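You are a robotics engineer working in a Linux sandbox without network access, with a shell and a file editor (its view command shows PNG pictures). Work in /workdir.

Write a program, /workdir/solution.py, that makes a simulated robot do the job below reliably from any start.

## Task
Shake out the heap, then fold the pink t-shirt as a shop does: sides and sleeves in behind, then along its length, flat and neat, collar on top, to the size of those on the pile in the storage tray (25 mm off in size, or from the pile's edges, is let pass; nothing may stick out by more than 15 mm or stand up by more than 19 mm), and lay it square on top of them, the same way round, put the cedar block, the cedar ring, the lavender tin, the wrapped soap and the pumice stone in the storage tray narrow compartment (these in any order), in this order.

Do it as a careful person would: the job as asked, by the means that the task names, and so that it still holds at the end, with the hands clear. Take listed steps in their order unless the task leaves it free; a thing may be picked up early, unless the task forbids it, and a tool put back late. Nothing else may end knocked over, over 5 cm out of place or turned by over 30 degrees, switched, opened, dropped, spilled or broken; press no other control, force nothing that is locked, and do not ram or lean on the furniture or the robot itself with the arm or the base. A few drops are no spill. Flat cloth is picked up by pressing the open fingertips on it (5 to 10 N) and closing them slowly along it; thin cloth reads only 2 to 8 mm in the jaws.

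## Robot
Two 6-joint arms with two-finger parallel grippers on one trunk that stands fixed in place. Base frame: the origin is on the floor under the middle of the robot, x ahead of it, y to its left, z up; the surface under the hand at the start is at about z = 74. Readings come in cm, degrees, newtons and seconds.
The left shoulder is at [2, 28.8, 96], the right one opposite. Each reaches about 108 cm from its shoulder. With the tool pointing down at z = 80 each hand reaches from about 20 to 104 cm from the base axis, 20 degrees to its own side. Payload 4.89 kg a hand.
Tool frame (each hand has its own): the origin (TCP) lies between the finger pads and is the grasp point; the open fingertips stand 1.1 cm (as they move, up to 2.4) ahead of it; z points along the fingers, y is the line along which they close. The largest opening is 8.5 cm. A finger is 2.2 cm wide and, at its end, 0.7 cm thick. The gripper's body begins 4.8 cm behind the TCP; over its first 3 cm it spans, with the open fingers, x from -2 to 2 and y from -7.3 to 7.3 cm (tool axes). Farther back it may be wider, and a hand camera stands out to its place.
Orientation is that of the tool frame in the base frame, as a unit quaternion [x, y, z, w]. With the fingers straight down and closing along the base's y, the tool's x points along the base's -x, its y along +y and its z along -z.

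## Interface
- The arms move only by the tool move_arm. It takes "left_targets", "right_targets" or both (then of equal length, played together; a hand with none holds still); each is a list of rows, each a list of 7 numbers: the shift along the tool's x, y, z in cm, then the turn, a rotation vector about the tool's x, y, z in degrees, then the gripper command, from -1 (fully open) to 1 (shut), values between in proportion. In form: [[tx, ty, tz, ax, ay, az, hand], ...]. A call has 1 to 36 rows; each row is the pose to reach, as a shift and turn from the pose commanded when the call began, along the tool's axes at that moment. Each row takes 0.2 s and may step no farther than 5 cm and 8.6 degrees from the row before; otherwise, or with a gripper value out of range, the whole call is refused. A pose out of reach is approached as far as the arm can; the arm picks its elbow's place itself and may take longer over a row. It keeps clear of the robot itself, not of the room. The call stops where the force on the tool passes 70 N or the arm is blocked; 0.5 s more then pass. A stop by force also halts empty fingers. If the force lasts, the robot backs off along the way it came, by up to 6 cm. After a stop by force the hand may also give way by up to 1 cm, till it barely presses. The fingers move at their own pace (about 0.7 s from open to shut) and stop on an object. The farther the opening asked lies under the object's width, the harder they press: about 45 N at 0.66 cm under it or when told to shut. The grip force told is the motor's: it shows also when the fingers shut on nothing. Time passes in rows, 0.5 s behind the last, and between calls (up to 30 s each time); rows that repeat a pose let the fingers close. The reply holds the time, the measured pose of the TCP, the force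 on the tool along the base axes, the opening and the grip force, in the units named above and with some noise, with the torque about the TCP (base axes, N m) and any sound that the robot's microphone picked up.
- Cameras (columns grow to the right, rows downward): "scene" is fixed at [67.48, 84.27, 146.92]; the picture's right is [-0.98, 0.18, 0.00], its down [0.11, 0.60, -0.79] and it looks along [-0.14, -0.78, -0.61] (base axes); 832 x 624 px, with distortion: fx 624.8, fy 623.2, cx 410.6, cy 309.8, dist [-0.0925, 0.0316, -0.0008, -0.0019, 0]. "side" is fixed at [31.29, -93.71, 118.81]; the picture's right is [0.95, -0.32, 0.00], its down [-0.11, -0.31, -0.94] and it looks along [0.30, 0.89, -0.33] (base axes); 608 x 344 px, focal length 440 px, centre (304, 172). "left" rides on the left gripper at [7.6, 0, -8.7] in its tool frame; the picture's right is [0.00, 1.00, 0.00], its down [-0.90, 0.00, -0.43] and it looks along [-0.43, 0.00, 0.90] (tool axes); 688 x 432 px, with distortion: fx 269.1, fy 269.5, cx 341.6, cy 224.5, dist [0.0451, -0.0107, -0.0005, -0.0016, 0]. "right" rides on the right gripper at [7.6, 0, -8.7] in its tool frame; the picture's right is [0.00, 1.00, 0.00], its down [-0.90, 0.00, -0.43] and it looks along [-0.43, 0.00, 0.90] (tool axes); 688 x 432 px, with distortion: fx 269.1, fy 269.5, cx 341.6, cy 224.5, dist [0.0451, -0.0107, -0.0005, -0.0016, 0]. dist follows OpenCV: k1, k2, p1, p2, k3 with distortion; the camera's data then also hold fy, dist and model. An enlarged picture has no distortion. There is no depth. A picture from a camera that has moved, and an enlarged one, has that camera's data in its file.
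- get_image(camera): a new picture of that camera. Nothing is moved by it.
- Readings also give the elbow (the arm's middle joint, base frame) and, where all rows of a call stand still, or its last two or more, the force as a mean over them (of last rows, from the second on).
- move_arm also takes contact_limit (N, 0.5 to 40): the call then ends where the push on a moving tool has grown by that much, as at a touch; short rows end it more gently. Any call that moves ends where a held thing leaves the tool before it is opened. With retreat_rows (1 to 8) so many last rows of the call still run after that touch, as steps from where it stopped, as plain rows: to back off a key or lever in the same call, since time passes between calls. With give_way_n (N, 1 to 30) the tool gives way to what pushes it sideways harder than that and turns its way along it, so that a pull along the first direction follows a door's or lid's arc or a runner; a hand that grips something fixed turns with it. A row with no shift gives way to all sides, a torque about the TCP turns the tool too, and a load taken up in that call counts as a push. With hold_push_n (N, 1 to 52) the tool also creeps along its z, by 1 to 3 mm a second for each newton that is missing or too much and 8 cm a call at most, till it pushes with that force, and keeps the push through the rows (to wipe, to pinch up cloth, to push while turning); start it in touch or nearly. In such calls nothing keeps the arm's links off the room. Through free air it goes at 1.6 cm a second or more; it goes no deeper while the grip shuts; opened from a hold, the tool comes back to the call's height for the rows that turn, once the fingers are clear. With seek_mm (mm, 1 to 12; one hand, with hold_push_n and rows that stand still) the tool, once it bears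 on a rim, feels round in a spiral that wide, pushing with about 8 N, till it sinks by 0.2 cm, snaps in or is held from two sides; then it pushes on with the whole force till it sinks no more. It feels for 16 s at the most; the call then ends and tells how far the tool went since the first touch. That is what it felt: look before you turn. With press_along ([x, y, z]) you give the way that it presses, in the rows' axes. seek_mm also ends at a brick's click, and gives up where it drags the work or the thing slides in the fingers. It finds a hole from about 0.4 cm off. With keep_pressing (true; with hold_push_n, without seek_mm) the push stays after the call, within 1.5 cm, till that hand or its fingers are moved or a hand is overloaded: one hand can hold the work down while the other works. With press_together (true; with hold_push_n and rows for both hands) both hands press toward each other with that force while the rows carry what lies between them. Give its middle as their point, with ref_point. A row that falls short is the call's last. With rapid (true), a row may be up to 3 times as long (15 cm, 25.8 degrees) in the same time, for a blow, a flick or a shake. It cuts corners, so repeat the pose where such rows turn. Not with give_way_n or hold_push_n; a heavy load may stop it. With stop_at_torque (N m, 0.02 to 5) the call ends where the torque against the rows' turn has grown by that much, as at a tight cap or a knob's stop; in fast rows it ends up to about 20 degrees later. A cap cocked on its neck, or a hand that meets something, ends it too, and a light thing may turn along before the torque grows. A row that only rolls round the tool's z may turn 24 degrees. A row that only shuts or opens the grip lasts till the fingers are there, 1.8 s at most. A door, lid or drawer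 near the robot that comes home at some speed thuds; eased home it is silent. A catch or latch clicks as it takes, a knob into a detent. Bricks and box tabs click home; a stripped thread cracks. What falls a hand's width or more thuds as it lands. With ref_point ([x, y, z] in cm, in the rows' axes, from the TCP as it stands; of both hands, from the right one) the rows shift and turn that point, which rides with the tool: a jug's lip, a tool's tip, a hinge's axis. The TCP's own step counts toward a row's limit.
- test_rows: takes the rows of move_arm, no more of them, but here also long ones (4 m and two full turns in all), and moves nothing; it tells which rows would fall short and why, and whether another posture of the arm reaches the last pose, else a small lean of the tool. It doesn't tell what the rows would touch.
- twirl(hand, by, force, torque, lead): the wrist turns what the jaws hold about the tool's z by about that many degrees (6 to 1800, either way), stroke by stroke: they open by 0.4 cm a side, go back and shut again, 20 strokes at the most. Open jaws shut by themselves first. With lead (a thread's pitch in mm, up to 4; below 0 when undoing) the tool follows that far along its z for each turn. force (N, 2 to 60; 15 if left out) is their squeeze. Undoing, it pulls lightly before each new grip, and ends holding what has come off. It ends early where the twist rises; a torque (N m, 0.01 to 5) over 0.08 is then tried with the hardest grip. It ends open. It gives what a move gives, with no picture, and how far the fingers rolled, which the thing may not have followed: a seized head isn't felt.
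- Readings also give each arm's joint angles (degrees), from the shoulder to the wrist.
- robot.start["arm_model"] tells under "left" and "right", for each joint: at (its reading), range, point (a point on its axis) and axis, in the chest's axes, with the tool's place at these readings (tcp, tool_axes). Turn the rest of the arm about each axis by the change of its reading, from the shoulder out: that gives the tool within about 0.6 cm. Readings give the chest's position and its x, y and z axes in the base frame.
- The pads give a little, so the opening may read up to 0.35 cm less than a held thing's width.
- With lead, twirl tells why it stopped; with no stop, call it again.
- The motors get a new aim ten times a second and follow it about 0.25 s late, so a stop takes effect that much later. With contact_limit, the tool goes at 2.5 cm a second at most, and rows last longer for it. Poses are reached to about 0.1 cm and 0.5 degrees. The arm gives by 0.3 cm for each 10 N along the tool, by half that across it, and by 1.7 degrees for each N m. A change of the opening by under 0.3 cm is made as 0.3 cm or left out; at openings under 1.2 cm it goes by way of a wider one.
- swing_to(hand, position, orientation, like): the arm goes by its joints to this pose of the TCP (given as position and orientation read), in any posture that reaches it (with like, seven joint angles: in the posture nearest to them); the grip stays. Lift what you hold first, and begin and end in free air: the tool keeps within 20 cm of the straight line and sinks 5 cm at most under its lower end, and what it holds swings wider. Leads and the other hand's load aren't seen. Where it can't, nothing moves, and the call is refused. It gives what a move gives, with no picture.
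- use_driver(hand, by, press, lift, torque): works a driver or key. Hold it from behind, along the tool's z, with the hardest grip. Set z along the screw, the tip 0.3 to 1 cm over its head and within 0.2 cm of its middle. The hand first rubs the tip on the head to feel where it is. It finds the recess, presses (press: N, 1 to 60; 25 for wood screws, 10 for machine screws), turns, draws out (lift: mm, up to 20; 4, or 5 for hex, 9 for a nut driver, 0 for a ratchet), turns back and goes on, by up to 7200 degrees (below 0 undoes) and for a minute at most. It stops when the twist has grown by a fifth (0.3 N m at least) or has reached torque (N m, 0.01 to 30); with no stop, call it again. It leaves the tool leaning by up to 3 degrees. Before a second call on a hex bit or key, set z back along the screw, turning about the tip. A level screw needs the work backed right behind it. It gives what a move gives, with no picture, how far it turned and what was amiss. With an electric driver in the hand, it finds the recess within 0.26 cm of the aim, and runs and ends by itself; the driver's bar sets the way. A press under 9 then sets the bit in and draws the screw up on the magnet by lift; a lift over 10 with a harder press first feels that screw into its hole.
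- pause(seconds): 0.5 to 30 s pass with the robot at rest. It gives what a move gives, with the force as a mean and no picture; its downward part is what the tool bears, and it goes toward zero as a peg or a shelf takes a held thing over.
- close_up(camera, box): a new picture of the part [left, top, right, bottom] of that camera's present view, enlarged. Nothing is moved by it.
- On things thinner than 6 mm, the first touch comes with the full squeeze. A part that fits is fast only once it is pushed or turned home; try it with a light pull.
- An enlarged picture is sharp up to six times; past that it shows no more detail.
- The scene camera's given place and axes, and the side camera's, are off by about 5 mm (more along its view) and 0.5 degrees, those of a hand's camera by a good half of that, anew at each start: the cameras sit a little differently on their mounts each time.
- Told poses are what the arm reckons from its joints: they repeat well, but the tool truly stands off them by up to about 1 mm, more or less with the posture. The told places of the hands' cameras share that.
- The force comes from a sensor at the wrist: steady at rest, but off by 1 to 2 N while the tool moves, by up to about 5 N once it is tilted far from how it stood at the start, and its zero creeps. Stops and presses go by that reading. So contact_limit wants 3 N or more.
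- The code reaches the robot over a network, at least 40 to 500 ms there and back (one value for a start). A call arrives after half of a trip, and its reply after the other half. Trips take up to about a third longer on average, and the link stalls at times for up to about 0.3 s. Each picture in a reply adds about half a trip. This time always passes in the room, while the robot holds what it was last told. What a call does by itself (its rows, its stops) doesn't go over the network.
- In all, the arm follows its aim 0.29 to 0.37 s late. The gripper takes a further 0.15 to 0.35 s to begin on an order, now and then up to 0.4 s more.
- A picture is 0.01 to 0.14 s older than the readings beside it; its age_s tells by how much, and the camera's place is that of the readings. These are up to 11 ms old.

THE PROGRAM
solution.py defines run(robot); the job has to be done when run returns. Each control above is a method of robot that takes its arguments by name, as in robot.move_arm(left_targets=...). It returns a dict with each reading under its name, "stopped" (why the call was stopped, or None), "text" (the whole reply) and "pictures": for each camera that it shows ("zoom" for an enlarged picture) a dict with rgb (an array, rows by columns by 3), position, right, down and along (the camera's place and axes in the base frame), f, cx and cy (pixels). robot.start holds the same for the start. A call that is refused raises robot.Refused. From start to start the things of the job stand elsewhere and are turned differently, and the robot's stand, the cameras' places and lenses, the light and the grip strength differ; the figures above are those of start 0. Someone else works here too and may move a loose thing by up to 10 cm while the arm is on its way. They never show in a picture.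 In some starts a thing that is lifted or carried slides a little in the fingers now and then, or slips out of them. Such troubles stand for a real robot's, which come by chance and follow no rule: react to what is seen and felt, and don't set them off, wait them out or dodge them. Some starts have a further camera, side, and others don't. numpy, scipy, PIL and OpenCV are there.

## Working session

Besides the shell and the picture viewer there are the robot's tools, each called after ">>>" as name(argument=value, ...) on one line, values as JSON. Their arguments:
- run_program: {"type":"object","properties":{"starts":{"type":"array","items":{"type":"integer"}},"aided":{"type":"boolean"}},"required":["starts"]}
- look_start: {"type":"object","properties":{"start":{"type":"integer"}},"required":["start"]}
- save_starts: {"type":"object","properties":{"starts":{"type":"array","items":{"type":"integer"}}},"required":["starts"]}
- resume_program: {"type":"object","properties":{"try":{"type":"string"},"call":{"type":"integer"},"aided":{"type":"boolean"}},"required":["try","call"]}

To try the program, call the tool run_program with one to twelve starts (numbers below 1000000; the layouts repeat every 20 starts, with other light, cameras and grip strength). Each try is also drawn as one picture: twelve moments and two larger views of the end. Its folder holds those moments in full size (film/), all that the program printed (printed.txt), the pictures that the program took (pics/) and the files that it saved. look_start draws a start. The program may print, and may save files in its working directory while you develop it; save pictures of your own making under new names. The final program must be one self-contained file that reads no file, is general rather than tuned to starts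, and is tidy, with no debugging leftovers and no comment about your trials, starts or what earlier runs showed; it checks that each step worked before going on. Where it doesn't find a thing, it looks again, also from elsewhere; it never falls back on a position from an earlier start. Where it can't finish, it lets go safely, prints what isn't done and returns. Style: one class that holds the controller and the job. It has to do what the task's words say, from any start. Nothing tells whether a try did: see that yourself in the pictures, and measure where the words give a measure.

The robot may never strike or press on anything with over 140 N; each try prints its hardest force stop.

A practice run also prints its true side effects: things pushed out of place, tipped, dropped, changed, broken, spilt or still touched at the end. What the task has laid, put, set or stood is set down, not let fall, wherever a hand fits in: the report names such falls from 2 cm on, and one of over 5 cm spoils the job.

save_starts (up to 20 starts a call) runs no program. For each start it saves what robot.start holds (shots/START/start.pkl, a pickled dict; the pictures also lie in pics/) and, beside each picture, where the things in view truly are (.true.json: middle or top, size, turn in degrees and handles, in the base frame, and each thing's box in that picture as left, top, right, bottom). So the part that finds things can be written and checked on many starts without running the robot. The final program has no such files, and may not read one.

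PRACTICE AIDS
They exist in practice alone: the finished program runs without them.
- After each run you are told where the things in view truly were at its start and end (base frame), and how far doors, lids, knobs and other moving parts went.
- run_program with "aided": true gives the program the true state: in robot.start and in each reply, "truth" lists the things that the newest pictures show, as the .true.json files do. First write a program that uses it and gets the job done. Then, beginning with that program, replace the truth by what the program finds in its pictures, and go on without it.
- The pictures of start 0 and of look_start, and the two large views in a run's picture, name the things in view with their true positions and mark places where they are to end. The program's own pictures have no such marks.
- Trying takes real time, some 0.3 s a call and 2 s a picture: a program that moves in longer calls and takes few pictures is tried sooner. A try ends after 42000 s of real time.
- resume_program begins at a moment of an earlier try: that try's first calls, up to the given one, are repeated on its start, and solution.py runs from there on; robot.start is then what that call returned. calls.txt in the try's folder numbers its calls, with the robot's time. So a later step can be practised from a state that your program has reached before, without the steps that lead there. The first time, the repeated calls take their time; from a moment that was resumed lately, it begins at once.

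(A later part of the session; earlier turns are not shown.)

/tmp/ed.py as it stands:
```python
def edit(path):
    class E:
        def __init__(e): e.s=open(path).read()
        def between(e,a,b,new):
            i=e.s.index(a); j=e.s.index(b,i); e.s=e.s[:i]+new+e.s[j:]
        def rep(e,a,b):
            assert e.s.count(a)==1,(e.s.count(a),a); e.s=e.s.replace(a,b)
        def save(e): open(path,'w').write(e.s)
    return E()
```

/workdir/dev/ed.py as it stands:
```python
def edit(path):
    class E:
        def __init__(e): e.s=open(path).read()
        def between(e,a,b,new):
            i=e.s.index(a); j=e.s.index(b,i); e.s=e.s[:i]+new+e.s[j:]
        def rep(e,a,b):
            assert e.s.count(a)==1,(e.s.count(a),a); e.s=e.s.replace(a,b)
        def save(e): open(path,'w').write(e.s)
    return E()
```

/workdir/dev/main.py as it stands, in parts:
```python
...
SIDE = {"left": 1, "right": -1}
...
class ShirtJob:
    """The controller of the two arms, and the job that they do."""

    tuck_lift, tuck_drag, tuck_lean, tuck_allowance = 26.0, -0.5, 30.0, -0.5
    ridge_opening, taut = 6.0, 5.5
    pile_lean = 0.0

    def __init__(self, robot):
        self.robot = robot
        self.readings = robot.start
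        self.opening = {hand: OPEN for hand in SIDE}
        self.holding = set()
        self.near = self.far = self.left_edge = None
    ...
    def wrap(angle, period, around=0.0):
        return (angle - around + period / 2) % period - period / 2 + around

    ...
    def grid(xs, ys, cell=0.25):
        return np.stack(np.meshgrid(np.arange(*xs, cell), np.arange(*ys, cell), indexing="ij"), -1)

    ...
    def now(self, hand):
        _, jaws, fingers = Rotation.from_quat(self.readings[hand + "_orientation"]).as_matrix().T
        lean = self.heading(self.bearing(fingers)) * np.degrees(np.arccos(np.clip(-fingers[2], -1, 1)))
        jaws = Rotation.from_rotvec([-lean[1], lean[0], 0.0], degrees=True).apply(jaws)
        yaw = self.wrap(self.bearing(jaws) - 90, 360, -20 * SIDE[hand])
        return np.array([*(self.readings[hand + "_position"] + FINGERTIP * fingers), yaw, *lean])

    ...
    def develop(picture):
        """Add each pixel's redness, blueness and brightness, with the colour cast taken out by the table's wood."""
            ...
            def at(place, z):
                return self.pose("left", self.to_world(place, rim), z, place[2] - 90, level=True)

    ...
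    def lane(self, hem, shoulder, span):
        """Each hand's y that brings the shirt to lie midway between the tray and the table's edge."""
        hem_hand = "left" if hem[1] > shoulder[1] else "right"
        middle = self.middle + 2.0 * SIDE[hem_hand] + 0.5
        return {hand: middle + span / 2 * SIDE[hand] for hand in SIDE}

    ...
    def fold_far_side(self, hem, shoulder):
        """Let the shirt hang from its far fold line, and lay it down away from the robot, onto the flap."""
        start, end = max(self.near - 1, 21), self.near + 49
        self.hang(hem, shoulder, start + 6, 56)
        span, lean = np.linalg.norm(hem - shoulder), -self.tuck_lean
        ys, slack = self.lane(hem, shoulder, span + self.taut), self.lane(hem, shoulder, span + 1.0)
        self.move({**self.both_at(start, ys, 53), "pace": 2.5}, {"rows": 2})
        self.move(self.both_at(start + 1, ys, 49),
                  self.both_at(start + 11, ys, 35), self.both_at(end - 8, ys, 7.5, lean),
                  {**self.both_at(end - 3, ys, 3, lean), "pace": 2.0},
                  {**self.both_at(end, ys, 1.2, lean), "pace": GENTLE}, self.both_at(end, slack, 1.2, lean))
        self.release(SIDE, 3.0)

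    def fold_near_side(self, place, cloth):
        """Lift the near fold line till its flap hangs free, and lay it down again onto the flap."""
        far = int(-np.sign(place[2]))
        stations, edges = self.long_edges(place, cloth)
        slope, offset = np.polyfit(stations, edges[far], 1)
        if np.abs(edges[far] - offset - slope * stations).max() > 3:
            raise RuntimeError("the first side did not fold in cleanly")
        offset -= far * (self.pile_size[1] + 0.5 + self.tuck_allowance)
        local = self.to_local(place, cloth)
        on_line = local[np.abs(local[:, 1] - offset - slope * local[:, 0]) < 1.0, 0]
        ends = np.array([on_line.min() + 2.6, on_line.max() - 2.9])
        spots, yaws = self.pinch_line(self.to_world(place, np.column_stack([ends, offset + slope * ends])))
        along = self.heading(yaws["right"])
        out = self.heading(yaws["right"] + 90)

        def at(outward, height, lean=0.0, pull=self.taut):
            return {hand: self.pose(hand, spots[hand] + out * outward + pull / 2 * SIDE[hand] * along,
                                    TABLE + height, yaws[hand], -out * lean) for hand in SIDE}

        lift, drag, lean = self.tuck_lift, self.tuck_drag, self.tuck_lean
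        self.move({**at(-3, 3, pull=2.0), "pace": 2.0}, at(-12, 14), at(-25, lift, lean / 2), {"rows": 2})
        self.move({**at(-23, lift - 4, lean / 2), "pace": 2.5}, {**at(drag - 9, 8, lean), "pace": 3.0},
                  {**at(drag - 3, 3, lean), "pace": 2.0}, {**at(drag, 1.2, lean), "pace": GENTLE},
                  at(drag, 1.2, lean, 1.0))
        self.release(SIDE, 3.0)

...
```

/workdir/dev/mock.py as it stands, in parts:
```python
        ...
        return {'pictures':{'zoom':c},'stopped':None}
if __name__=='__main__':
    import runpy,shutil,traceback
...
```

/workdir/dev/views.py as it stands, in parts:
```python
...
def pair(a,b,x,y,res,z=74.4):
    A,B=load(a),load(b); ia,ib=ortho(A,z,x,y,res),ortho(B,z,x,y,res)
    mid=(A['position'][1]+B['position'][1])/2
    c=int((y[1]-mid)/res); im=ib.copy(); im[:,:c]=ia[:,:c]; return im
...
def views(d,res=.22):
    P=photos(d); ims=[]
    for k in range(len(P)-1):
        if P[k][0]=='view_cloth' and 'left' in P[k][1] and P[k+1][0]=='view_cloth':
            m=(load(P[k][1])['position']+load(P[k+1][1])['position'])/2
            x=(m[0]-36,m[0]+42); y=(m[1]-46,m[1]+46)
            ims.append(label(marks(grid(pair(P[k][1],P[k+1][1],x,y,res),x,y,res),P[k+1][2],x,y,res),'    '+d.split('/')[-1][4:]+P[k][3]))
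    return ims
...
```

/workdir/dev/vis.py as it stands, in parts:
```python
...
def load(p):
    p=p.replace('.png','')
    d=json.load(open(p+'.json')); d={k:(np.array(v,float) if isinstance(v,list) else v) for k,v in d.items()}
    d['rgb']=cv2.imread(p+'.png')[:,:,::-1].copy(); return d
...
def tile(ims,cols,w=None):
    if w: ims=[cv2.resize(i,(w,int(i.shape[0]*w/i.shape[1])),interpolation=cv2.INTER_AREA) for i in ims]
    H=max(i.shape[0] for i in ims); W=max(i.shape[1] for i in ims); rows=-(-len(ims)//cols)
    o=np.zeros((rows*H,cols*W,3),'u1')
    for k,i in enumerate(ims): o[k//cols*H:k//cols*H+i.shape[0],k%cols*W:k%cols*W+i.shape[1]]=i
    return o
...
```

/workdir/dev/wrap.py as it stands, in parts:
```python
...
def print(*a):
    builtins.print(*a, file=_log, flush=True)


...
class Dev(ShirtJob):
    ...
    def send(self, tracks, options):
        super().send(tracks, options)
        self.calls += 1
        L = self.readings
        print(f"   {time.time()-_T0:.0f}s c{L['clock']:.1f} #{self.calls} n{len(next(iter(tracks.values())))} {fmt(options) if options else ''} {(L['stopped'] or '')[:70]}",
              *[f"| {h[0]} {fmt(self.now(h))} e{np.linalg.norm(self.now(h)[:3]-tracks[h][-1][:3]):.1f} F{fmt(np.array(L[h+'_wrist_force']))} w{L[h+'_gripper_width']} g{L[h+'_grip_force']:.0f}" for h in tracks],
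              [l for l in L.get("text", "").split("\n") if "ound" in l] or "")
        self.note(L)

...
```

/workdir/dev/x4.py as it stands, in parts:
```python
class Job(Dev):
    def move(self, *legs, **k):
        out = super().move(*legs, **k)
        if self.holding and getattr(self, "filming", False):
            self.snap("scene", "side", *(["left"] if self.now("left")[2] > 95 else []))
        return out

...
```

```bash
cd /workdir; cat > dev/lg.sh <<'EOF'
#!/bin/bash
# lg.sh RUNDIR [from-pattern]: compact log
awk -v p="${2:-.}" 'f||$0~p{f=1;print}' $1/log.txt | grep -v "photo #\|^< view_cloth\|^> view_cloth\|File \|~~\|\^\^" | awk '/^        T/{t=$0;next}{if(t)print t;t="";print}END{if(t)print t}' | sed -E "s/ +/ /g; s/\{'centre': [^]]*\], //; s/'//g; s/ e0\.[0-4]//g" | cut -c1-230
EOF
chmod +x dev/lg.sh; dev/lg.sh runs/011_start7 fold_sides; ls runs/011_start7/pics | grep png | tr '\n' ' '
```

```text
> fold_sides ([60.5 36.2] [60.5 -22.8]) 
> fold_far_side ([60.5 36.2] [60.5 -22.8]) 
> hang ([60.5 36.2] [60.5 -22.8] 29.0 56) 
> pinch ({left:[60.5 36.2 74.0 -90.0 0.0 0.0] right:[60.5 -22.8 74.0 90.0 0.0 0.0]} 6.0 0.280) 
 89s c151.1 #16 n9 | l [60.4 36.2 74.5 -89.9 -0.2 -0.1] F[0.7 -0.2 0.0] w5.99 g0 | r [60.7 -22.9 74.6 90.3 0.2 -0.1] F[0.3 0.1 -0.3] w6.05 g0 
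 336s c160.2 #17 n4 {hold_push_n:9} | l [60.5 36.2 74.1 -90.0 0.1 -0.2] F[0.7 -2.1 9.2] w0.43 g8 | r [60.6 -22.9 74.1 90.3 0.0 -0.2] F[-1.6 0.7 8.5] w0.52 g6 
 T ([65.9 38.3 74.2] [27.0 39.4 74.2] [40.2 -11.6 74.1] [79.3 -14.8 74.1] [47.9 -26.7 74.2]) top_z: 76.3, lies_open: 0.82}
 410s c163.5 #18 n12 | l [29.1 39.8 129.8 -89.8 -13.0 -7.5] F[0.2 0.1 -1.5] w0.4 g7 | r [28.8 -18.9 129.6 89.8 0.2 0.2] e0.5 F[0.0 0.5 0.0] w0.49 g6 
 T ([29.5 41.8 123.6] [30.1 42.1 93.4] [26.8 -10.7 81.6] [31.3 -12.5 110.5] [28.1 -23.3 117.2]) top_z: 131.5, lies_open: 0.13}
 457s c165.8 #22 n6 | l [23.0 42.9 127.0 -90.0 -19.0 -27.5] F[1.6 -2.7 -2.5] w0.4 g7 | r [23.0 -21.4 127.0 89.8 -7.1 -2.4] F[0.2 5.4 0.5] w0.49 g6 
 T ([23.7 42.9 121.0] [25.1 41.9 91.0] [23.3 -9.4 80.0] [24.2 -10.6 109.5] [22.6 -24.3 114.5]) top_z: 128.9, lies_open: 0.09}
 566s c171.4 #26 n23 | l [73.0 41.3 75.2 -90.2 -30.1 0.6] e0.6 F[-0.8 1.8 -1.5] w0.4 g7 | r [73.1 -19.3 75.3 90.2 -30.0 -0.4] F[0.5 -0.1 0.5] w0.49 g5 
 T ([67.6 42.7 74.2] [36.9 43.4 74.2] [25.7 -9.9 74.8] [55.9 -10.0 74.1] [60.9 -23.4 74.2]) top_z: 77.0, lies_open: 0.77}
> release ({left:1 right:-1} 3.0) 
 608s c174.2 #29 n7 | l [75.5 41.2 92.0 -90.2 -29.9 0.6] F[-0.8 1.6 -1.9] w3.01 g0 | r [75.5 -19.3 92.0 90.3 -28.5 -0.1] F[0.6 0.4 0.3] w3.01 g0 
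 T ([67.6 42.7 74.2] [36.9 43.4 74.2] [25.7 -9.9 74.8] [55.9 -10.0 74.1] [60.9 -23.5 74.2]) top_z: 76.9, lies_open: 0.77}
 612s c176.1 #30 n6 | l [54.1 27.5 116.8 -89.8 0.1 0.2] F[0.2 -0.5 -0.3] w8.51 g0 | r [53.9 -11.1 116.8 90.2 0.2 -0.3] F[0.1 0.5 -0.3] w8.51 g0 
> fold_near_side ([59.0 8.2 -90.0] <(43505, 2)>) 
> pinch ({left:[48.8 40.6 74.0 -91.0 0.0 0.0] right:[47.7 -19.4 74.0 89.0 0.0 0.0]} 6.0 0.280) 
 626s c179.1 #34 n9 | l [48.7 40.4 74.5 -91.0 -0.1 -0.4] F[0.4 -0.5 -0.2] w5.96 g0 | r [47.7 -19.2 74.5 89.0 0.0 0.2] F[-0.3 0.5 1.0] w6.05 g0 
 827s c187.7 #35 n4 {hold_push_n:9} | l [48.8 40.4 74.2 -91.0 -0.0 -0.3] F[0.9 0.6 7.8] w0.43 g4 | r [47.7 -19.2 74.1 89.0 -0.1 0.2] F[-0.9 0.0 9.0] w0.4 g5 
 T ([67.4 42.7 74.2] [38.0 43.6 74.7] [26.4 -11.0 74.8] [55.8 -10.0 74.1] [60.1 -23.5 74.2]) top_z: 77.2, lies_open: 0.76}
 869s c189.6 #36 n14 stopped in row 7 (left hand): the held thing left the tool; the comman | l [58.6 42.7 85.0 -91.0 -0.3 0.2] e21.4 F[0.6 -0.5 0.1] w0.0 g26 | r [57.4 -21.9 85.1 89.0 -0.2 0.2] e21.4 F[0.0 1.1 -0.3] w0.23 g33 
 T ([67.0 42.0 74.2] [38.1 36.4 75.2] [39.6 -19.2 74.8] [55.9 -10.1 74.3] [60.7 -23.7 74.3]) top_z: 86.6, lies_open: 0.63}
Traceback (most recent call last):
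RuntimeError: what the hand held has slipped out of its fingers

075_left.png 084_left.png 086_left.png 087_right.png 088_scene.png 089_zoom.png 094_scene.png 095_side.png 096_left.png 098_scene.png 099_side.png 100_left.png 102_scene.png 103_side.png 106_left.png 107_right.png 108_scene.png 
```

```bash
cd /workdir; python3 -c "
import sys; sys.path.insert(0,'dev')
from views import *
d='runs/011_start7/'
v=views(d[:-1],.14)
sc=lambda f: load(d+'pics/'+f)['rgb']
save('dev/o.png',tile([v[1],cv2.resize(sc('098_scene'),(740,555)),sc('096_left'),sc('100_left')],2))
"
```

```text
(no output)
```

View /workdir/dev/o.png

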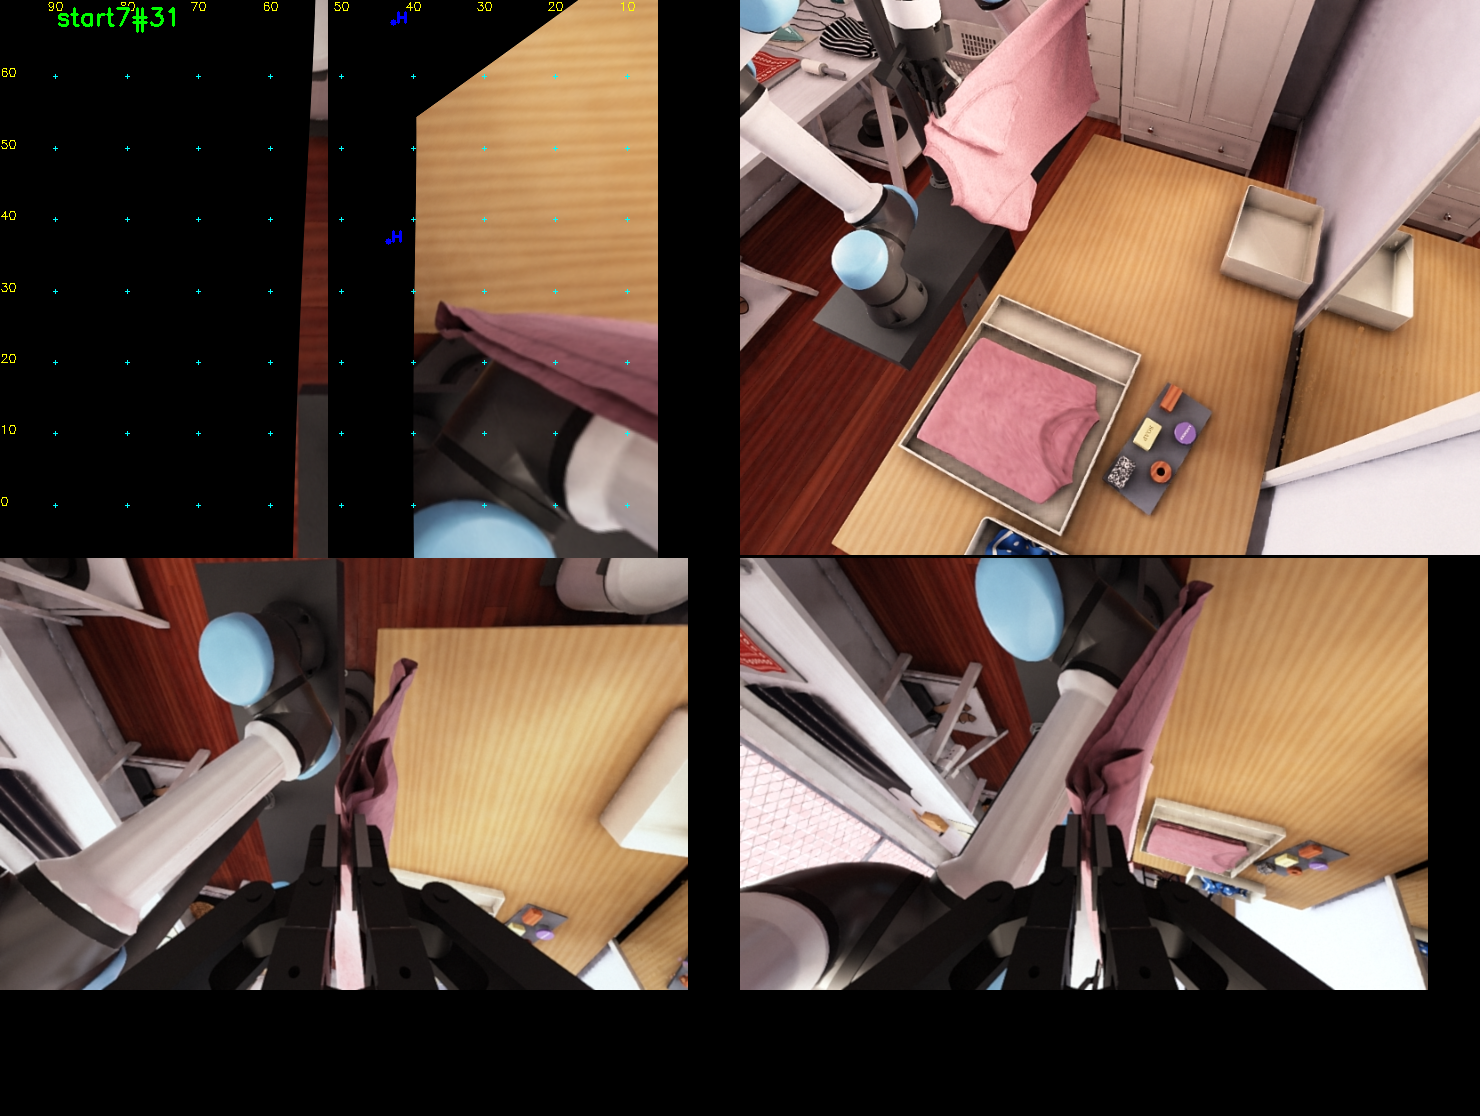

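```bash
cd /workdir; python3 - <<'EOF'
import sys; sys.path.insert(0,'dev')
from ed import edit
e=edit('dev/wrap.py')
e.rep('''                    self.calls += 1
                except''','''                    self.calls += 1
                    if c in SIDE:
                        print(f"   photo #{self.calls} snap")
                except''')
e.save()
from views import *
d='runs/011_start7/pics/'
x,y=(18,85),(-35,50)
a=grid(pair(d+'106_left.png',d+'107_right.png',x,y,.11),x,y,.11)
import glob
f=sorted(glob.glob('runs/011_start7/film/*'))
print(f)
save('dev/o.png',tile([a,cv2.imread(f[-1])[:,:,::-1]],2))
EOF
grep -n "left the tool" runs/011_start7/calls.txt | cut -c1-600
```

```text
['runs/011_start7/film/00_125s.png', 'runs/011_start7/film/01_133s.png', 'runs/011_start7/film/02_141s.png', 'runs/011_start7/film/03_148s.png', 'runs/011_start7/film/04_160s.png', 'runs/011_start7/film/05_164s.png', 'runs/011_start7/film/06_164s.png', 'runs/011_start7/film/07_166s.png', 'runs/011_start7/film/08_172s.png', 'runs/011_start7/film/09_177s.png', 'runs/011_start7/film/10_188s.png', 'runs/011_start7/film/11_190s.png']
```

View /workdir/dev/o.png

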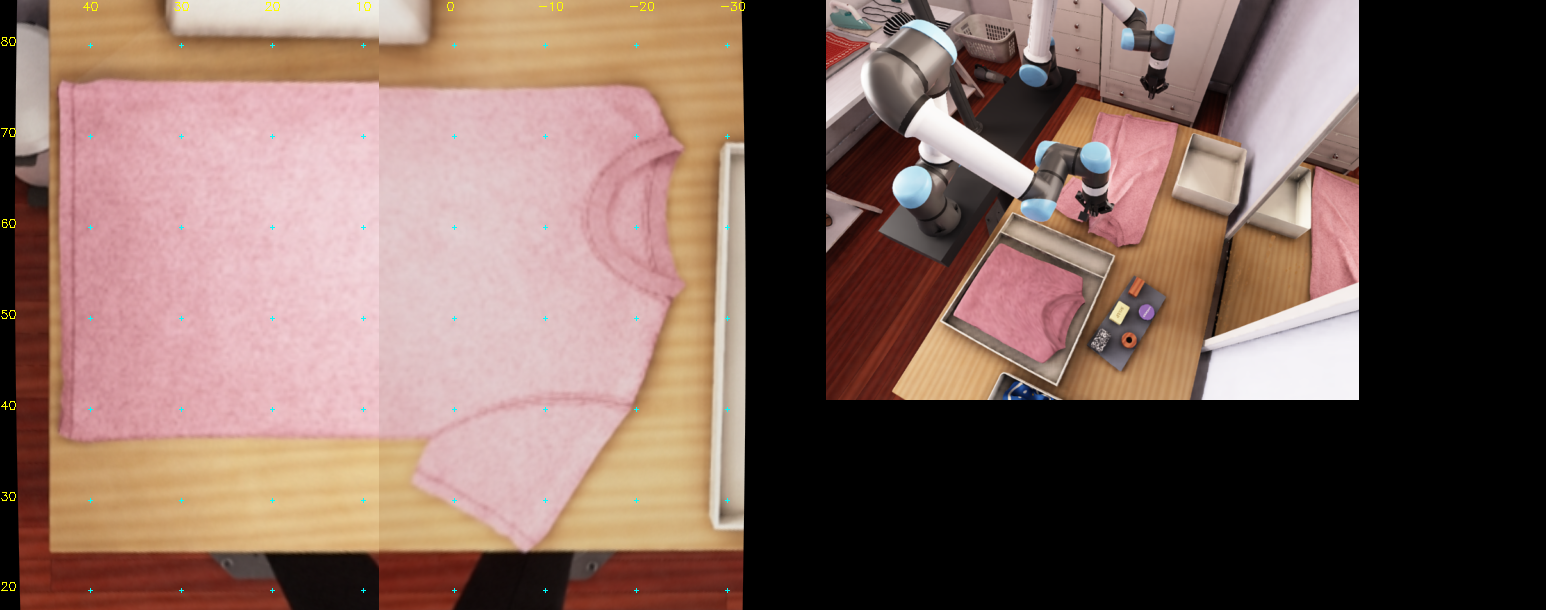

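```bash
cd /workdir; cat dev/off.py; cat > dev/rel.py <<'EOF'
"""python3 dev/rel.py picA picB x0 x1 y0 y1 z0 z1 : stereo relief -> dev/o.png"""
import sys; sys.path.insert(0,'/workdir/dev')
from vis import *
import main
def relief(a,b,x,y,z,cell=.15,win=8):
    J=main.ShirtJob.__new__(main.ShirtJob); P=[J.develop(load(p)) for p in (a,b)]
    pts=J.grid(x,y,cell); H,S=J.relief(P,pts,np.arange(z[0],z[1],.15),win)
    H=H[::-1,::-1]; S=S[::-1,::-1]
    im=cv2.applyColorMap(np.clip((H-z[0])/(z[1]-z[0])*255,0,255).astype('u1'),cv2.COLORMAP_TURBO)[:,:,::-1].copy(); im[S<.45]=0
    bar=cv2.applyColorMap(np.linspace(255,0,im.shape[0]).astype('u1')[:,None].repeat(34,1),cv2.COLORMAP_TURBO)[:,:,::-1].copy()
    for t in range(int(z[0])+1,int(z[1])+1): cv2.putText(bar,str(t),(3,int((z[1]-t)/(z[1]-z[0])*im.shape[0])+4),0,.5,(0,0,0),2)
    return np.hstack([grid(im,x,y,cell),bar]),H,S
if __name__=='__main__':
    a,b=sys.argv[1:3]; v=list(map(float,sys.argv[3:9]))
    save('/workdir/dev/o.png',relief(a,b,v[0:2],v[2:4],v[4:6],.1)[0])
EOF
python3 dev/rel.py runs/011_start7/pics/106_left.png runs/011_start7/pics/107_right.png 22 80 -30 48 73 78.5
```

```text
"""Offline helpers: a ShirtJob set up from a run's log, and its view_cloth pairs."""
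import sys,re; sys.path.insert(0,'/workdir/dev')
from views import *
import importlib, main
class R:
    start={}; Refused=Exception
def job(d):
    J=main.ShirtJob(R()); t=open(d+'/log.txt').read()
    m=re.search(r'^([\d.]+) ([\d.]+) ([\d.]+) \[(.*?)\] \[(.*?)\] \[(.*?)\]',t,re.M)
    J.near,J.far,J.left_edge=map(float,m.groups()[:3])
    J.pile,J.pile_size,J.tray=(np.array(g.split(),float) for g in m.groups()[3:])
    m=re.search(r'> move_tub \(\[(.*?)\]',t); J.tub=np.array(m[1].split(),float) if m else None
    return J
def pairs(d):
    P=photos(d); J=job(d)
    for k in range(len(P)-1):
        if P[k][0]=='view_cloth' and 'left' in P[k][1] and P[k+1][0]=='view_cloth':
            yield J,{h:J.develop(load(p[1])) for h,p in (('left',P[k]),('right',P[k+1]))},P[k+1][2],P[k][3]
def draw(J,pics,mask,points,lines=(),dots=(),T=None,res=.25):
    x=(points[0,0,0],points[-1,0,0]+.25); y=(points[0,0,1],points[0,-1,1]+.25)
    A,B=pics['left'],pics['right']; ia,ib=ortho(A,74.4,x,y,res),ortho(B,74.4,x,y,res)
    c=int((y[1]-(A['position'][1]+B['position'][1])/2)/res); im=ib.copy(); im[:,:c]=ia[:,:c]
    px=lambda p:(int((y[1]-p[1])/res),int((x[1]-p[0])/res))
    if mask is not None:
        for c in cv2.findContours(mask.astype('u1'),cv2.RETR_LIST,cv2.CHAIN_APPROX_NONE)[0]:
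            for q in c[:,0]: cv2.circle(im,px(points[q[1],q[0]]),0,(0,120,0),-1)
    for l in lines:
        for a,b in zip(l[:-1],l[1:]): cv2.line(im,px(a),px(b),(0,0,255),1)
    for p in dots: cv2.circle(im,px(p),4,(255,255,0),-1)
    return marks(im,T,x,y,res)
HALF=[(0,0),main.HEM_CORNER,main.ARMPIT]+main.SLEEVE[::-1]+main.COLLAR[::-1]
FULL=HALF+[(a,-b) for a,b in HALF[::-1]]
```

View /workdir/dev/o.png

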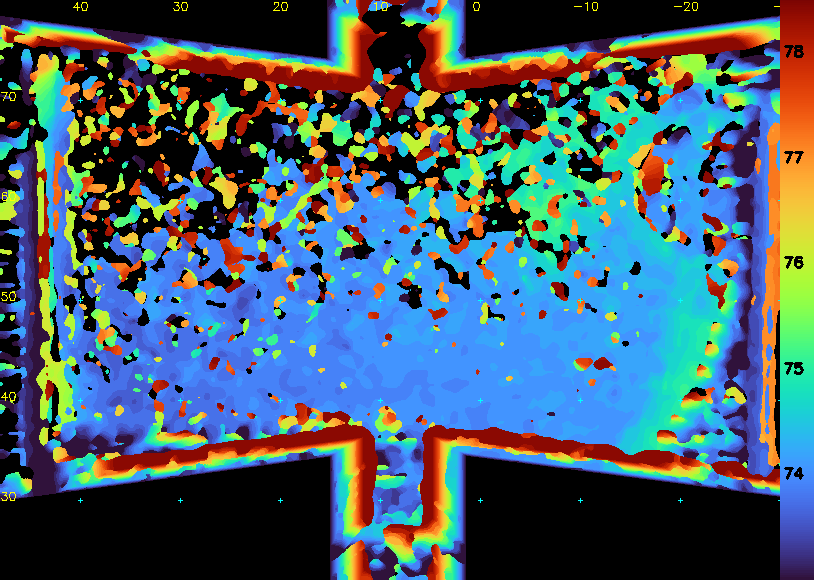

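```bash
cd /workdir; python3 -c "
import sys; sys.path.insert(0,'dev')
from vis import *
d='runs/011_start7/pics/'
a=load(d+'108_scene')['rgb'][150:420,330:720]; b=load(d+'103_side')['rgb'][110:260,60:380]
save('dev/o.png',np.vstack([cv2.resize(a,(1170,810),interpolation=cv2.INTER_CUBIC),cv2.resize(b,(1170,548),interpolation=cv2.INTER_CUBIC)]))
"
```

```text
(no output)
```

View /workdir/dev/o.png

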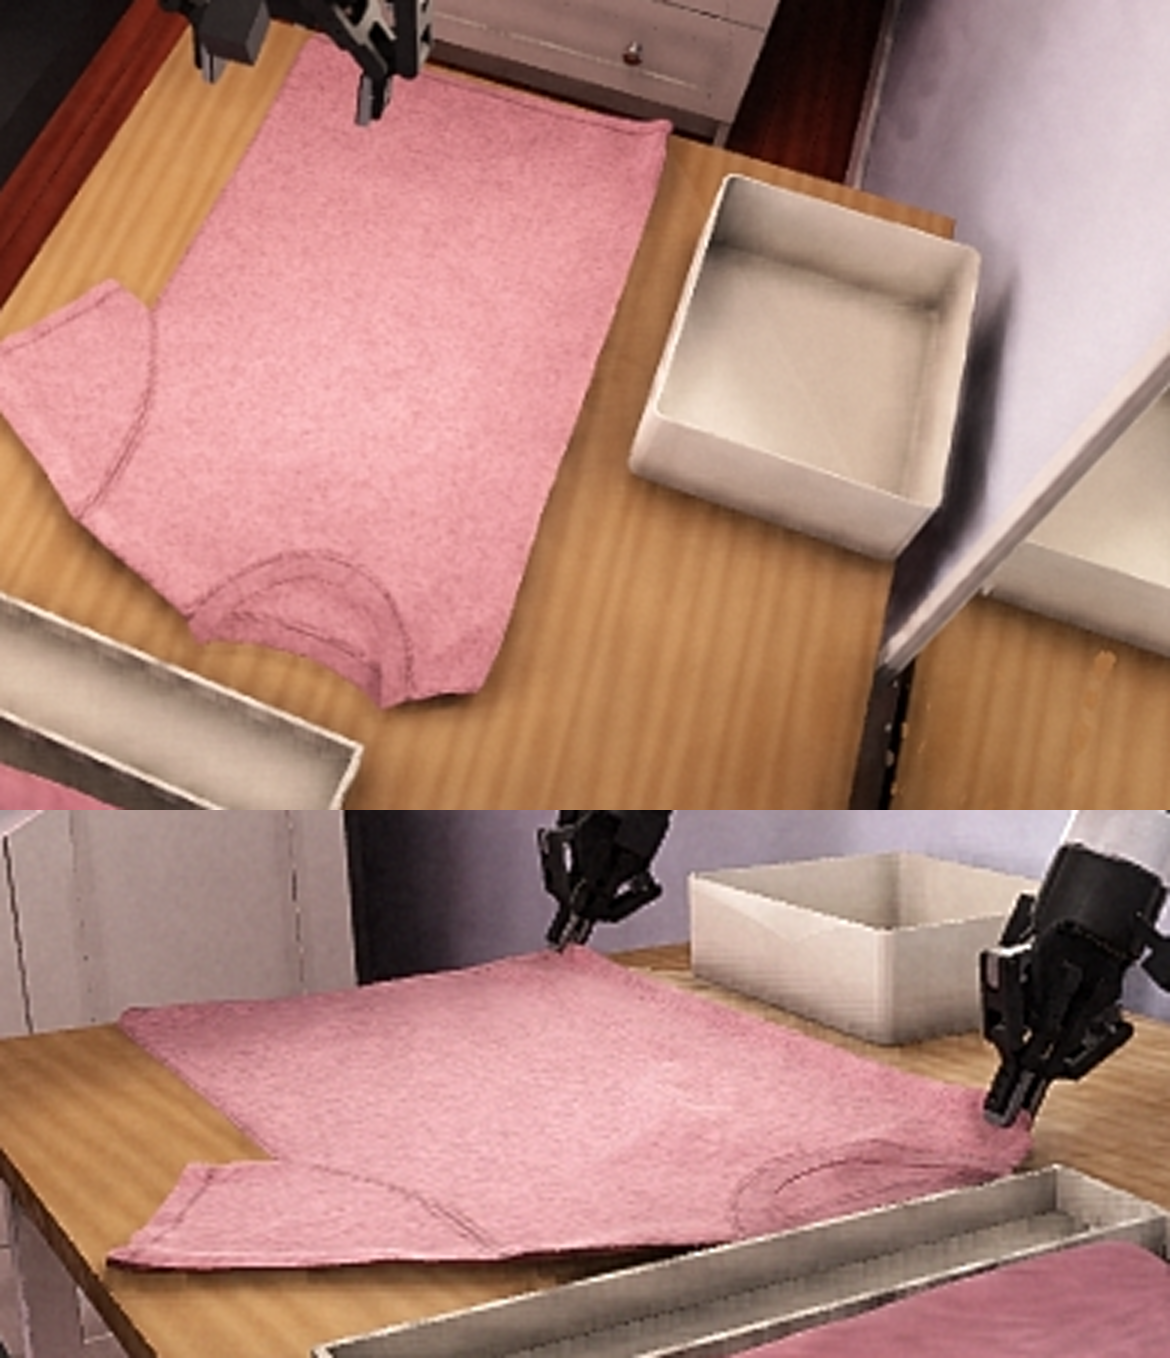

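```bash
cd /workdir; cat > /tmp/e1.py <<'EOF'
import sys; sys.path.insert(0,'/workdir/dev')
from ed import edit
e=edit('/workdir/dev/main.py')
e.rep('26.0, -0.5, 30.0, -0.5','26.0, -2.0, 30.0, -0.5')
e.rep('ridge_opening, taut = 6.0, 5.5','ridge_opening, taut = 6.0, 3.2')
e.rep('self.lane(hem, shoulder, span + 1.0)','self.lane(hem, shoulder, span)')
e.rep('pull=self.taut):','pull=self.taut - 0.7):')
e.rep('at(-3, 3, pull=2.0), "pace": 2.0}, at(-12, 14), at','at(-3, 3, pull=0.0), "pace": 2.0}, at(-13, 14, pull=1.0), at')
e.rep('at(drag, 1.2, lean, 1.0))','at(drag, 1.2, lean, 0.0))')
e.save()
e=edit('/workdir/dev/x4.py')
e.rep(', *(["left"] if self.now("left")[2] > 95 else [])','')
e.save()
EOF
python3 /tmp/e1.py; cat dev/main.py dev/wrap.py dev/x4.py > solution.py; python3 dev/mock.py 7 2>&1 | tail -5
```

```text
   !! call 26 row 10: arms gap 2.5
layout 7 clock 87 real 8
time 87.10000000000002
```

>>> resume_program(try="009_start7", call=53, aided=true)

```text
start 7: the program ran to its end; ended at 254 s after 70 calls; force stops 0; side effects: none; picture: runs/012_start7/film.png
truly, at the start (base frame, cm): pink t-shirt middle [49.3, -6.8, 78.4], its own corners (two of the hem, then the upper outer ends) [[58.7, -6.0, 74.3], [48.3, -8.6, 74.2], [57.4, 5.7, 75.2], [56.2, -12.7, 74.1]], the middle of its top edge [38.4, -3.6, 74.4], 12% lying open; cedar block middle [78.6, -37.0, 75.9], turned -100.0 degrees; storage tray narrow compartment top [47.8, -33.5, 74.5], turned -92.0 degrees; cedar ring middle [81.7, -53.2, 75.7], turned -108.0 degrees; lavender tin middle [84.1, -43.5, 76.0], turned -108.0 degrees; wrapped soap middle [76.3, -46.7, 75.9], turned -100.0 degrees; pumice stone middle [73.9, -56.5, 76.2], turned -100.0 degrees; folded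 pink t-shirt middle [47.0, -54.8, 77.4], turned -91.0 degrees; folded pink t-shirt middle [47.9, -54.8, 75.4], turned -93.0 degrees; storage tray middle [47.3, -50.5, 75.5], turned -92.0 degrees; clothes tub middle [59.8, 20.5, 78.5], turned -93.0 degrees; small board middle [79.6, -47.5, 74.4], turned -104.0 degrees; blue scarf middle [66.9, -82.9, 76.7], its own corners [[73.5, -75.9, 74.4], [57.9, -76.7, 74.4], [58.3, -87.6, 74.4], [76.5, -90.4, 74.6]], 28% lying open; shallow tub middle [66.5, -83.1, 76.5], turned -90.0 degrees
truly, at the end (base frame, cm): pink t-shirt middle [46.3, -54.8, 79.4], its own corners (two of the hem, then the upper outer ends) [[60.5, -41.0, 78.5], [60.4, -68.5, 78.9], [58.6, -57.2, 79.1], [58.3, -47.9, 79.0]], the middle of its top edge [64.5, -56.6, 78.6], 34% lying open; cedar block middle [78.6, -37.0, 75.9], turned -100.0 degrees; storage tray narrow compartment top [47.8, -33.5, 74.5], turned -92.0 degrees; cedar ring middle [81.7, -53.2, 75.7], turned -108.0 degrees; lavender tin middle [84.1, -43.5, 76.0], turned -108.0 degrees; wrapped soap middle [76.3, -46.7, 75.9], turned -100.0 degrees; pumice stone middle [73.9, -56.5, 76.2], turned -100.0 degrees; folded pink t-shirt middle [47.0, -54.8, 77.4], turned -91.0 degrees; storage tray middle [47.3, -50.5, 75.5], turned -92.0 degrees; folded pink t-shirt middle [47.9, -54.7, 75.4], turned -93.0 degrees
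layout 18 clock 253 real 2359
```

```bash
cd /workdir; dev/lg.sh runs/012_start7 fold_sides; ls runs/012_start7/pics | grep png | tr '\n' ' '
```

```text
> fold_sides ([60.5 36.2] [60.2 -22.8]) 
> fold_far_side ([60.5 36.2] [60.2 -22.8]) 
> hang ([60.5 36.2] [60.2 -22.8] 29.0 56) 
> pinch ({left:[60.5 36.2 74.0 -90.2 0.0 0.0] right:[60.2 -22.8 74.0 89.8 0.0 0.0]} 6.0 0.280) 
 78s c151.4 #16 n9 | l [60.5 36.2 74.5 -90.2 0.1 -0.1] F[0.4 0.1 0.1] w5.99 g0 | r [60.3 -22.9 74.6 90.0 0.0 -0.2] F[0.3 0.9 0.9] w5.99 g0 
 352s c160.8 #17 n4 {hold_push_n:9} | l [60.5 36.1 74.1 -90.2 0.1 -0.1] F[-1.4 -0.3 9.6] w0.56 g6 | r [60.4 -22.8 74.1 90.0 0.1 -0.1] e0.5 F[-0.4 0.7 9.3] w0.49 g6 
 T ([65.9 38.2 74.2] [26.8 39.3 74.2] [40.3 -11.7 74.1] [79.7 -14.5 74.1] [48.1 -26.8 74.2]) top_z: 76.4, lies_open: 0.83}
 430s c164.1 #18 n12 | l [29.1 40.2 129.7 -90.1 -12.8 -7.6] F[0.4 -0.2 -1.5] w0.49 g3 | r [28.9 -18.9 129.7 89.8 0.0 0.2] F[0.0 0.7 -0.8] w0.43 g5 
 T ([29.9 42.3 123.3] [28.9 42.0 93.1] [24.4 -10.8 82.0] [31.4 -12.0 109.6] [28.2 -23.1 117.7]) top_z: 131.2, lies_open: 0.15}
 470s c166.2 #21 n6 | l [23.0 41.8 127.0 -89.9 -20.7 -26.0] F[1.2 0.0 -2.8] w0.49 g4 | r [23.0 -20.4 127.0 89.9 -4.3 -1.9] F[0.1 1.6 0.0] w0.43 g5 
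 T ([24.0 42.7 120.6] [23.9 42.0 90.6] [24.4 -10.2 79.8] [24.6 -10.7 107.9] [23.1 -24.0 115.0]) top_z: 128.7, lies_open: 0.09}
 586s c171.8 #24 n23 | l [73.0 40.3 75.2 -90.0 -30.1 -0.1] F[-0.8 1.8 -1.7] w0.49 g3 | r [73.1 -18.6 75.3 90.3 -29.7 0.0] F[0.7 -0.3 1.2] w0.43 g5 
 T ([67.0 42.2 74.4] [36.0 42.7 74.5] [25.1 -11.2 74.6] [54.3 -10.8 74.1] [61.1 -23.4 74.2]) top_z: 76.7, lies_open: 0.77}
> release ({left:1 right:-1} 3.0) 
 619s c174.5 #27 n7 | l [75.4 40.1 92.0 -90.0 -30.0 -0.2] F[-0.7 1.3 -2.0] w2.95 g0 | r [75.7 -18.6 92.0 90.3 -28.3 0.3] F[0.8 0.1 0.2] w3.04 g0 
 T ([66.9 42.2 74.2] [36.0 42.7 74.5] [25.1 -11.2 74.6] [54.3 -10.8 74.1] [60.9 -23.5 74.2]) top_z: 76.3, lies_open: 0.77}
 623s c177.4 #28 n6 | l [54.1 27.6 116.7 -90.1 -0.1 0.1] F[0.8 -0.2 -0.3] w8.51 g0 | r [54.0 -11.1 116.8 90.2 -0.2 0.1] F[-0.4 0.8 0.2] w8.51 g0 
> fold_near_side ([59.0 8.2 -90.0] <(43120, 2)>) 
> pinch ({left:[47.6 40.3 74.0 -90.9 0.0 0.0] right:[46.7 -19.7 74.0 89.1 0.0 0.0]} 6.0 0.280) 
 643s c181.3 #32 n9 | l [47.6 40.4 74.5 -91.1 -0.2 0.3] F[0.3 0.0 0.2] w6.05 g0 | r [46.8 -19.9 74.5 89.1 0.1 -0.4] F[0.1 0.6 0.9] w5.96 g0 
 852s c190.1 #33 n4 {hold_push_n:9} | l [47.6 40.5 74.2 -91.1 0.2 0.3] F[1.1 -0.1 2.5] w0.4 g6 | r [46.8 -19.8 74.1 89.1 -0.0 -0.3] F[-2.8 0.2 14.0] w0.43 g9 
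 T ([66.2 42.7 74.2] [37.3 43.0 74.9] [25.8 -11.9 74.6] [54.2 -10.8 74.1] [59.7 -23.7 74.2]) top_z: 76.3, lies_open: 0.76}
 929s c193.4 #34 n13 | l [72.7 41.3 99.6 -90.7 15.0 -0.5] F[1.4 -2.3 0.0] w0.4 g6 | r [71.7 -21.4 99.8 89.2 15.2 -0.2] F[-1.0 2.0 0.2] w0.4 g8 
 T ([66.3 42.6 74.5] [70.7 42.3 89.1] [69.6 -12.0 79.0] [54.3 -10.8 74.2] [72.1 -24.1 86.9]) top_z: 101.1, lies_open: 0.24}
 1038s c197.8 #37 n17 | l [49.6 40.4 75.3 -90.8 29.8 -0.0] F[1.9 -1.1 1.7] w0.4 g5 | r [48.6 -19.6 75.2 89.0 29.6 -0.5] F[-0.7 -0.2 0.2] w0.4 g8 
 T ([66.0 42.6 74.2] [58.3 41.8 74.1] [67.8 -12.0 74.5] [54.2 -10.7 74.1] [61.2 -23.7 74.2]) top_z: 76.6, lies_open: 0.51}
> release ({left:1 right:-1} 3.0) 
 1074s c201.5 #40 n7 | l [47.2 40.5 92.0 -90.8 27.9 -0.1] F[1.8 -1.6 1.6] w3.01 g0 | r [46.1 -19.6 92.0 89.0 29.8 -0.4] F[-0.8 1.0 0.1] w3.01 g0 
 T ([66.0 42.6 74.2] [58.3 41.8 74.1] [67.8 -12.0 74.5] [54.2 -10.7 74.1] [61.3 -23.7 74.2]) top_z: 76.5, lies_open: 0.51}
 1078s c203.9 #41 n5 | l [53.9 27.6 116.7 -90.2 -0.1 -0.1] F[0.1 0.2 -0.2] w8.48 g0 | r [54.0 -11.2 116.8 89.9 0.1 -0.1] F[-0.1 0.9 0.4] w8.51 g0 
> measure_fold ([59.0 8.2 -90.0] <(28419, 2)>) 
< measure_fold ([61.8 9.3 -90.9] [69.0 26.0]) 
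< fold_sides ([61.3 -25.2 -90.9] 26.0) 
> find_tray () 
 1089s c206.3 #45 n6 | r [47.1 -46.9 117.7 90.0 0.1 -9.3] F[-0.3 1.4 0.4] w8.51 g0 
> measure_fold ([47.1 -54.6 -0.7] <(23613, 2)>) 
< measure_fold ([47.1 -54.7 -0.9] [35.7 27.2]) 
> lay_on_pile ([61.3 -25.2 -90.9] 26.0) 
> pinch ({left:[71.9 10.9 74.4 -0.9 -12.0 0.2] right:[51.9 11.2 74.4 -0.9 -0.0 -0.0]} 6.0 0.5) 
 1131s c210.8 #47 n13 | l [71.9 10.9 75.0 -0.8 -11.9 0.2] F[-0.3 0.4 -1.1] w5.96 g0 | r [51.8 11.1 74.7 -1.0 -0.0 -0.1] F[0.4 0.3 1.2] w5.99 g0 
 1413s c219.9 #48 n4 {hold_push_n:9} | l [71.8 11.0 74.5 -0.6 -11.7 0.2] e0.6 F[-0.1 2.0 9.6] w0.68 g14 | r [51.8 11.1 74.3 -1.0 -0.1 0.0] F[0.8 -0.2 9.0] w0.43 g12 
 T ([66.3 40.7 74.2] [58.4 40.1 74.1] [67.8 -10.5 74.5] [54.2 -9.2 74.1] [61.3 -22.1 74.2]) top_z: 77.0, lies_open: 0.49}
 1481s c221.7 #49 n5 | r [51.8 11.1 74.5 -1.0 0.1 -0.0] F[0.2 1.1 1.5] w7.04 g0 
 T ([66.3 40.7 74.2] [58.4 40.1 74.1] [67.8 -10.5 74.5] [54.2 -9.2 74.1] [61.3 -22.1 74.2]) top_z: 77.3, lies_open: 0.49}
 1760s c229.8 #52 n4 {hold_push_n:9} | r [51.9 11.2 74.3 -0.9 -0.1 0.0] F[-0.5 0.0 9.2] w0.65 g8 
 T ([66.0 40.4 74.2] [57.9 39.3 74.2] [67.5 -10.2 74.5] [54.0 -8.4 74.1] [60.3 -21.3 74.2]) top_z: 77.6, lies_open: 0.47}
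 2001s c237.7 #55 n34 | l [67.9 -44.5 115.7 88.9 48.5 -53.0] e0.5 F[6.1 -0.3 -0.5] w0.43 g33 | r [67.9 -65.4 116.0 89.4 -0.0 -0.3] F[-0.2 1.0 -0.1] w0.65 g7 
 T ([68.2 -45.8 84.3] [66.8 -68.5 85.5] [68.1 -58.8 88.0] [67.4 -51.5 88.0] [69.1 -58.3 82.5]) top_z: 118.8, lies_open: 0.09}
 2188s c242.5 #58 n19 | l [31.6 -44.0 80.1 89.0 -27.1 -11.1] F[2.5 0.5 1.3] w0.36 g32 | r [31.2 -64.7 79.9 88.9 0.3 0.3] F[1.0 0.9 1.0] w0.65 g8 
 T ([60.5 -41.0 78.5] [60.3 -68.5 78.9] [58.6 -57.2 79.1] [58.3 -47.9 79.0] [64.5 -56.6 78.6]) top_z: 82.7, lies_open: 0.33}
> release ({left:1 right:-1} 3.0) 
 2333s c246.1 #61 n6 | l [33.8 -43.2 91.8 89.1 -24.4 -14.8] F[0.1 1.3 -2.1] w2.95 g0 | r [31.2 -64.7 92.0 88.9 0.2 0.1] F[-0.1 0.9 0.3] w3.04 g0 
 T ([60.5 -41.0 78.5] [60.4 -68.5 78.9] [58.6 -57.2 79.1] [58.3 -47.9 79.0] [64.5 -56.6 78.6]) top_z: 82.3, lies_open: 0.34}
 2342s c250.3 #62 n17 | l [48.1 52.9 116.3 -89.9 -0.1 -0.1] F[-0.1 0.1 -0.3] w2.95 g0 
 2346s c251.8 #63 n4 | r [47.1 -55.9 106.6 90.1 0.0 -9.6] F[-0.8 0.5 0.3] w8.51 g0 
 2354s c253.4 #66 n3 | r [47.1 -42.1 106.7 90.1 0.1 -9.7] F[0.0 0.5 0.7] w8.51 g0 
075_left.png 084_left.png 086_left.png 087_right.png 088_scene.png 089_zoom.png 094_scene.png 095_side.png 097_scene.png 098_side.png 100_scene.png 101_side.png 104_left.png 105_right.png 106_scene.png 111_scene.png 112_side.png 114_scene.png 115_side.png 118_left.png 119_right.png 120_scene.png 122_right.png 127_scene.png 128_side.png 130_scene.png 131_side.png 133_scene.png 134_side.png 136_scene.png 137_side.png 141_right.png 142_zoom.png 144_right.png 145_zoom.png 146_scene.png 147_side.png 
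```

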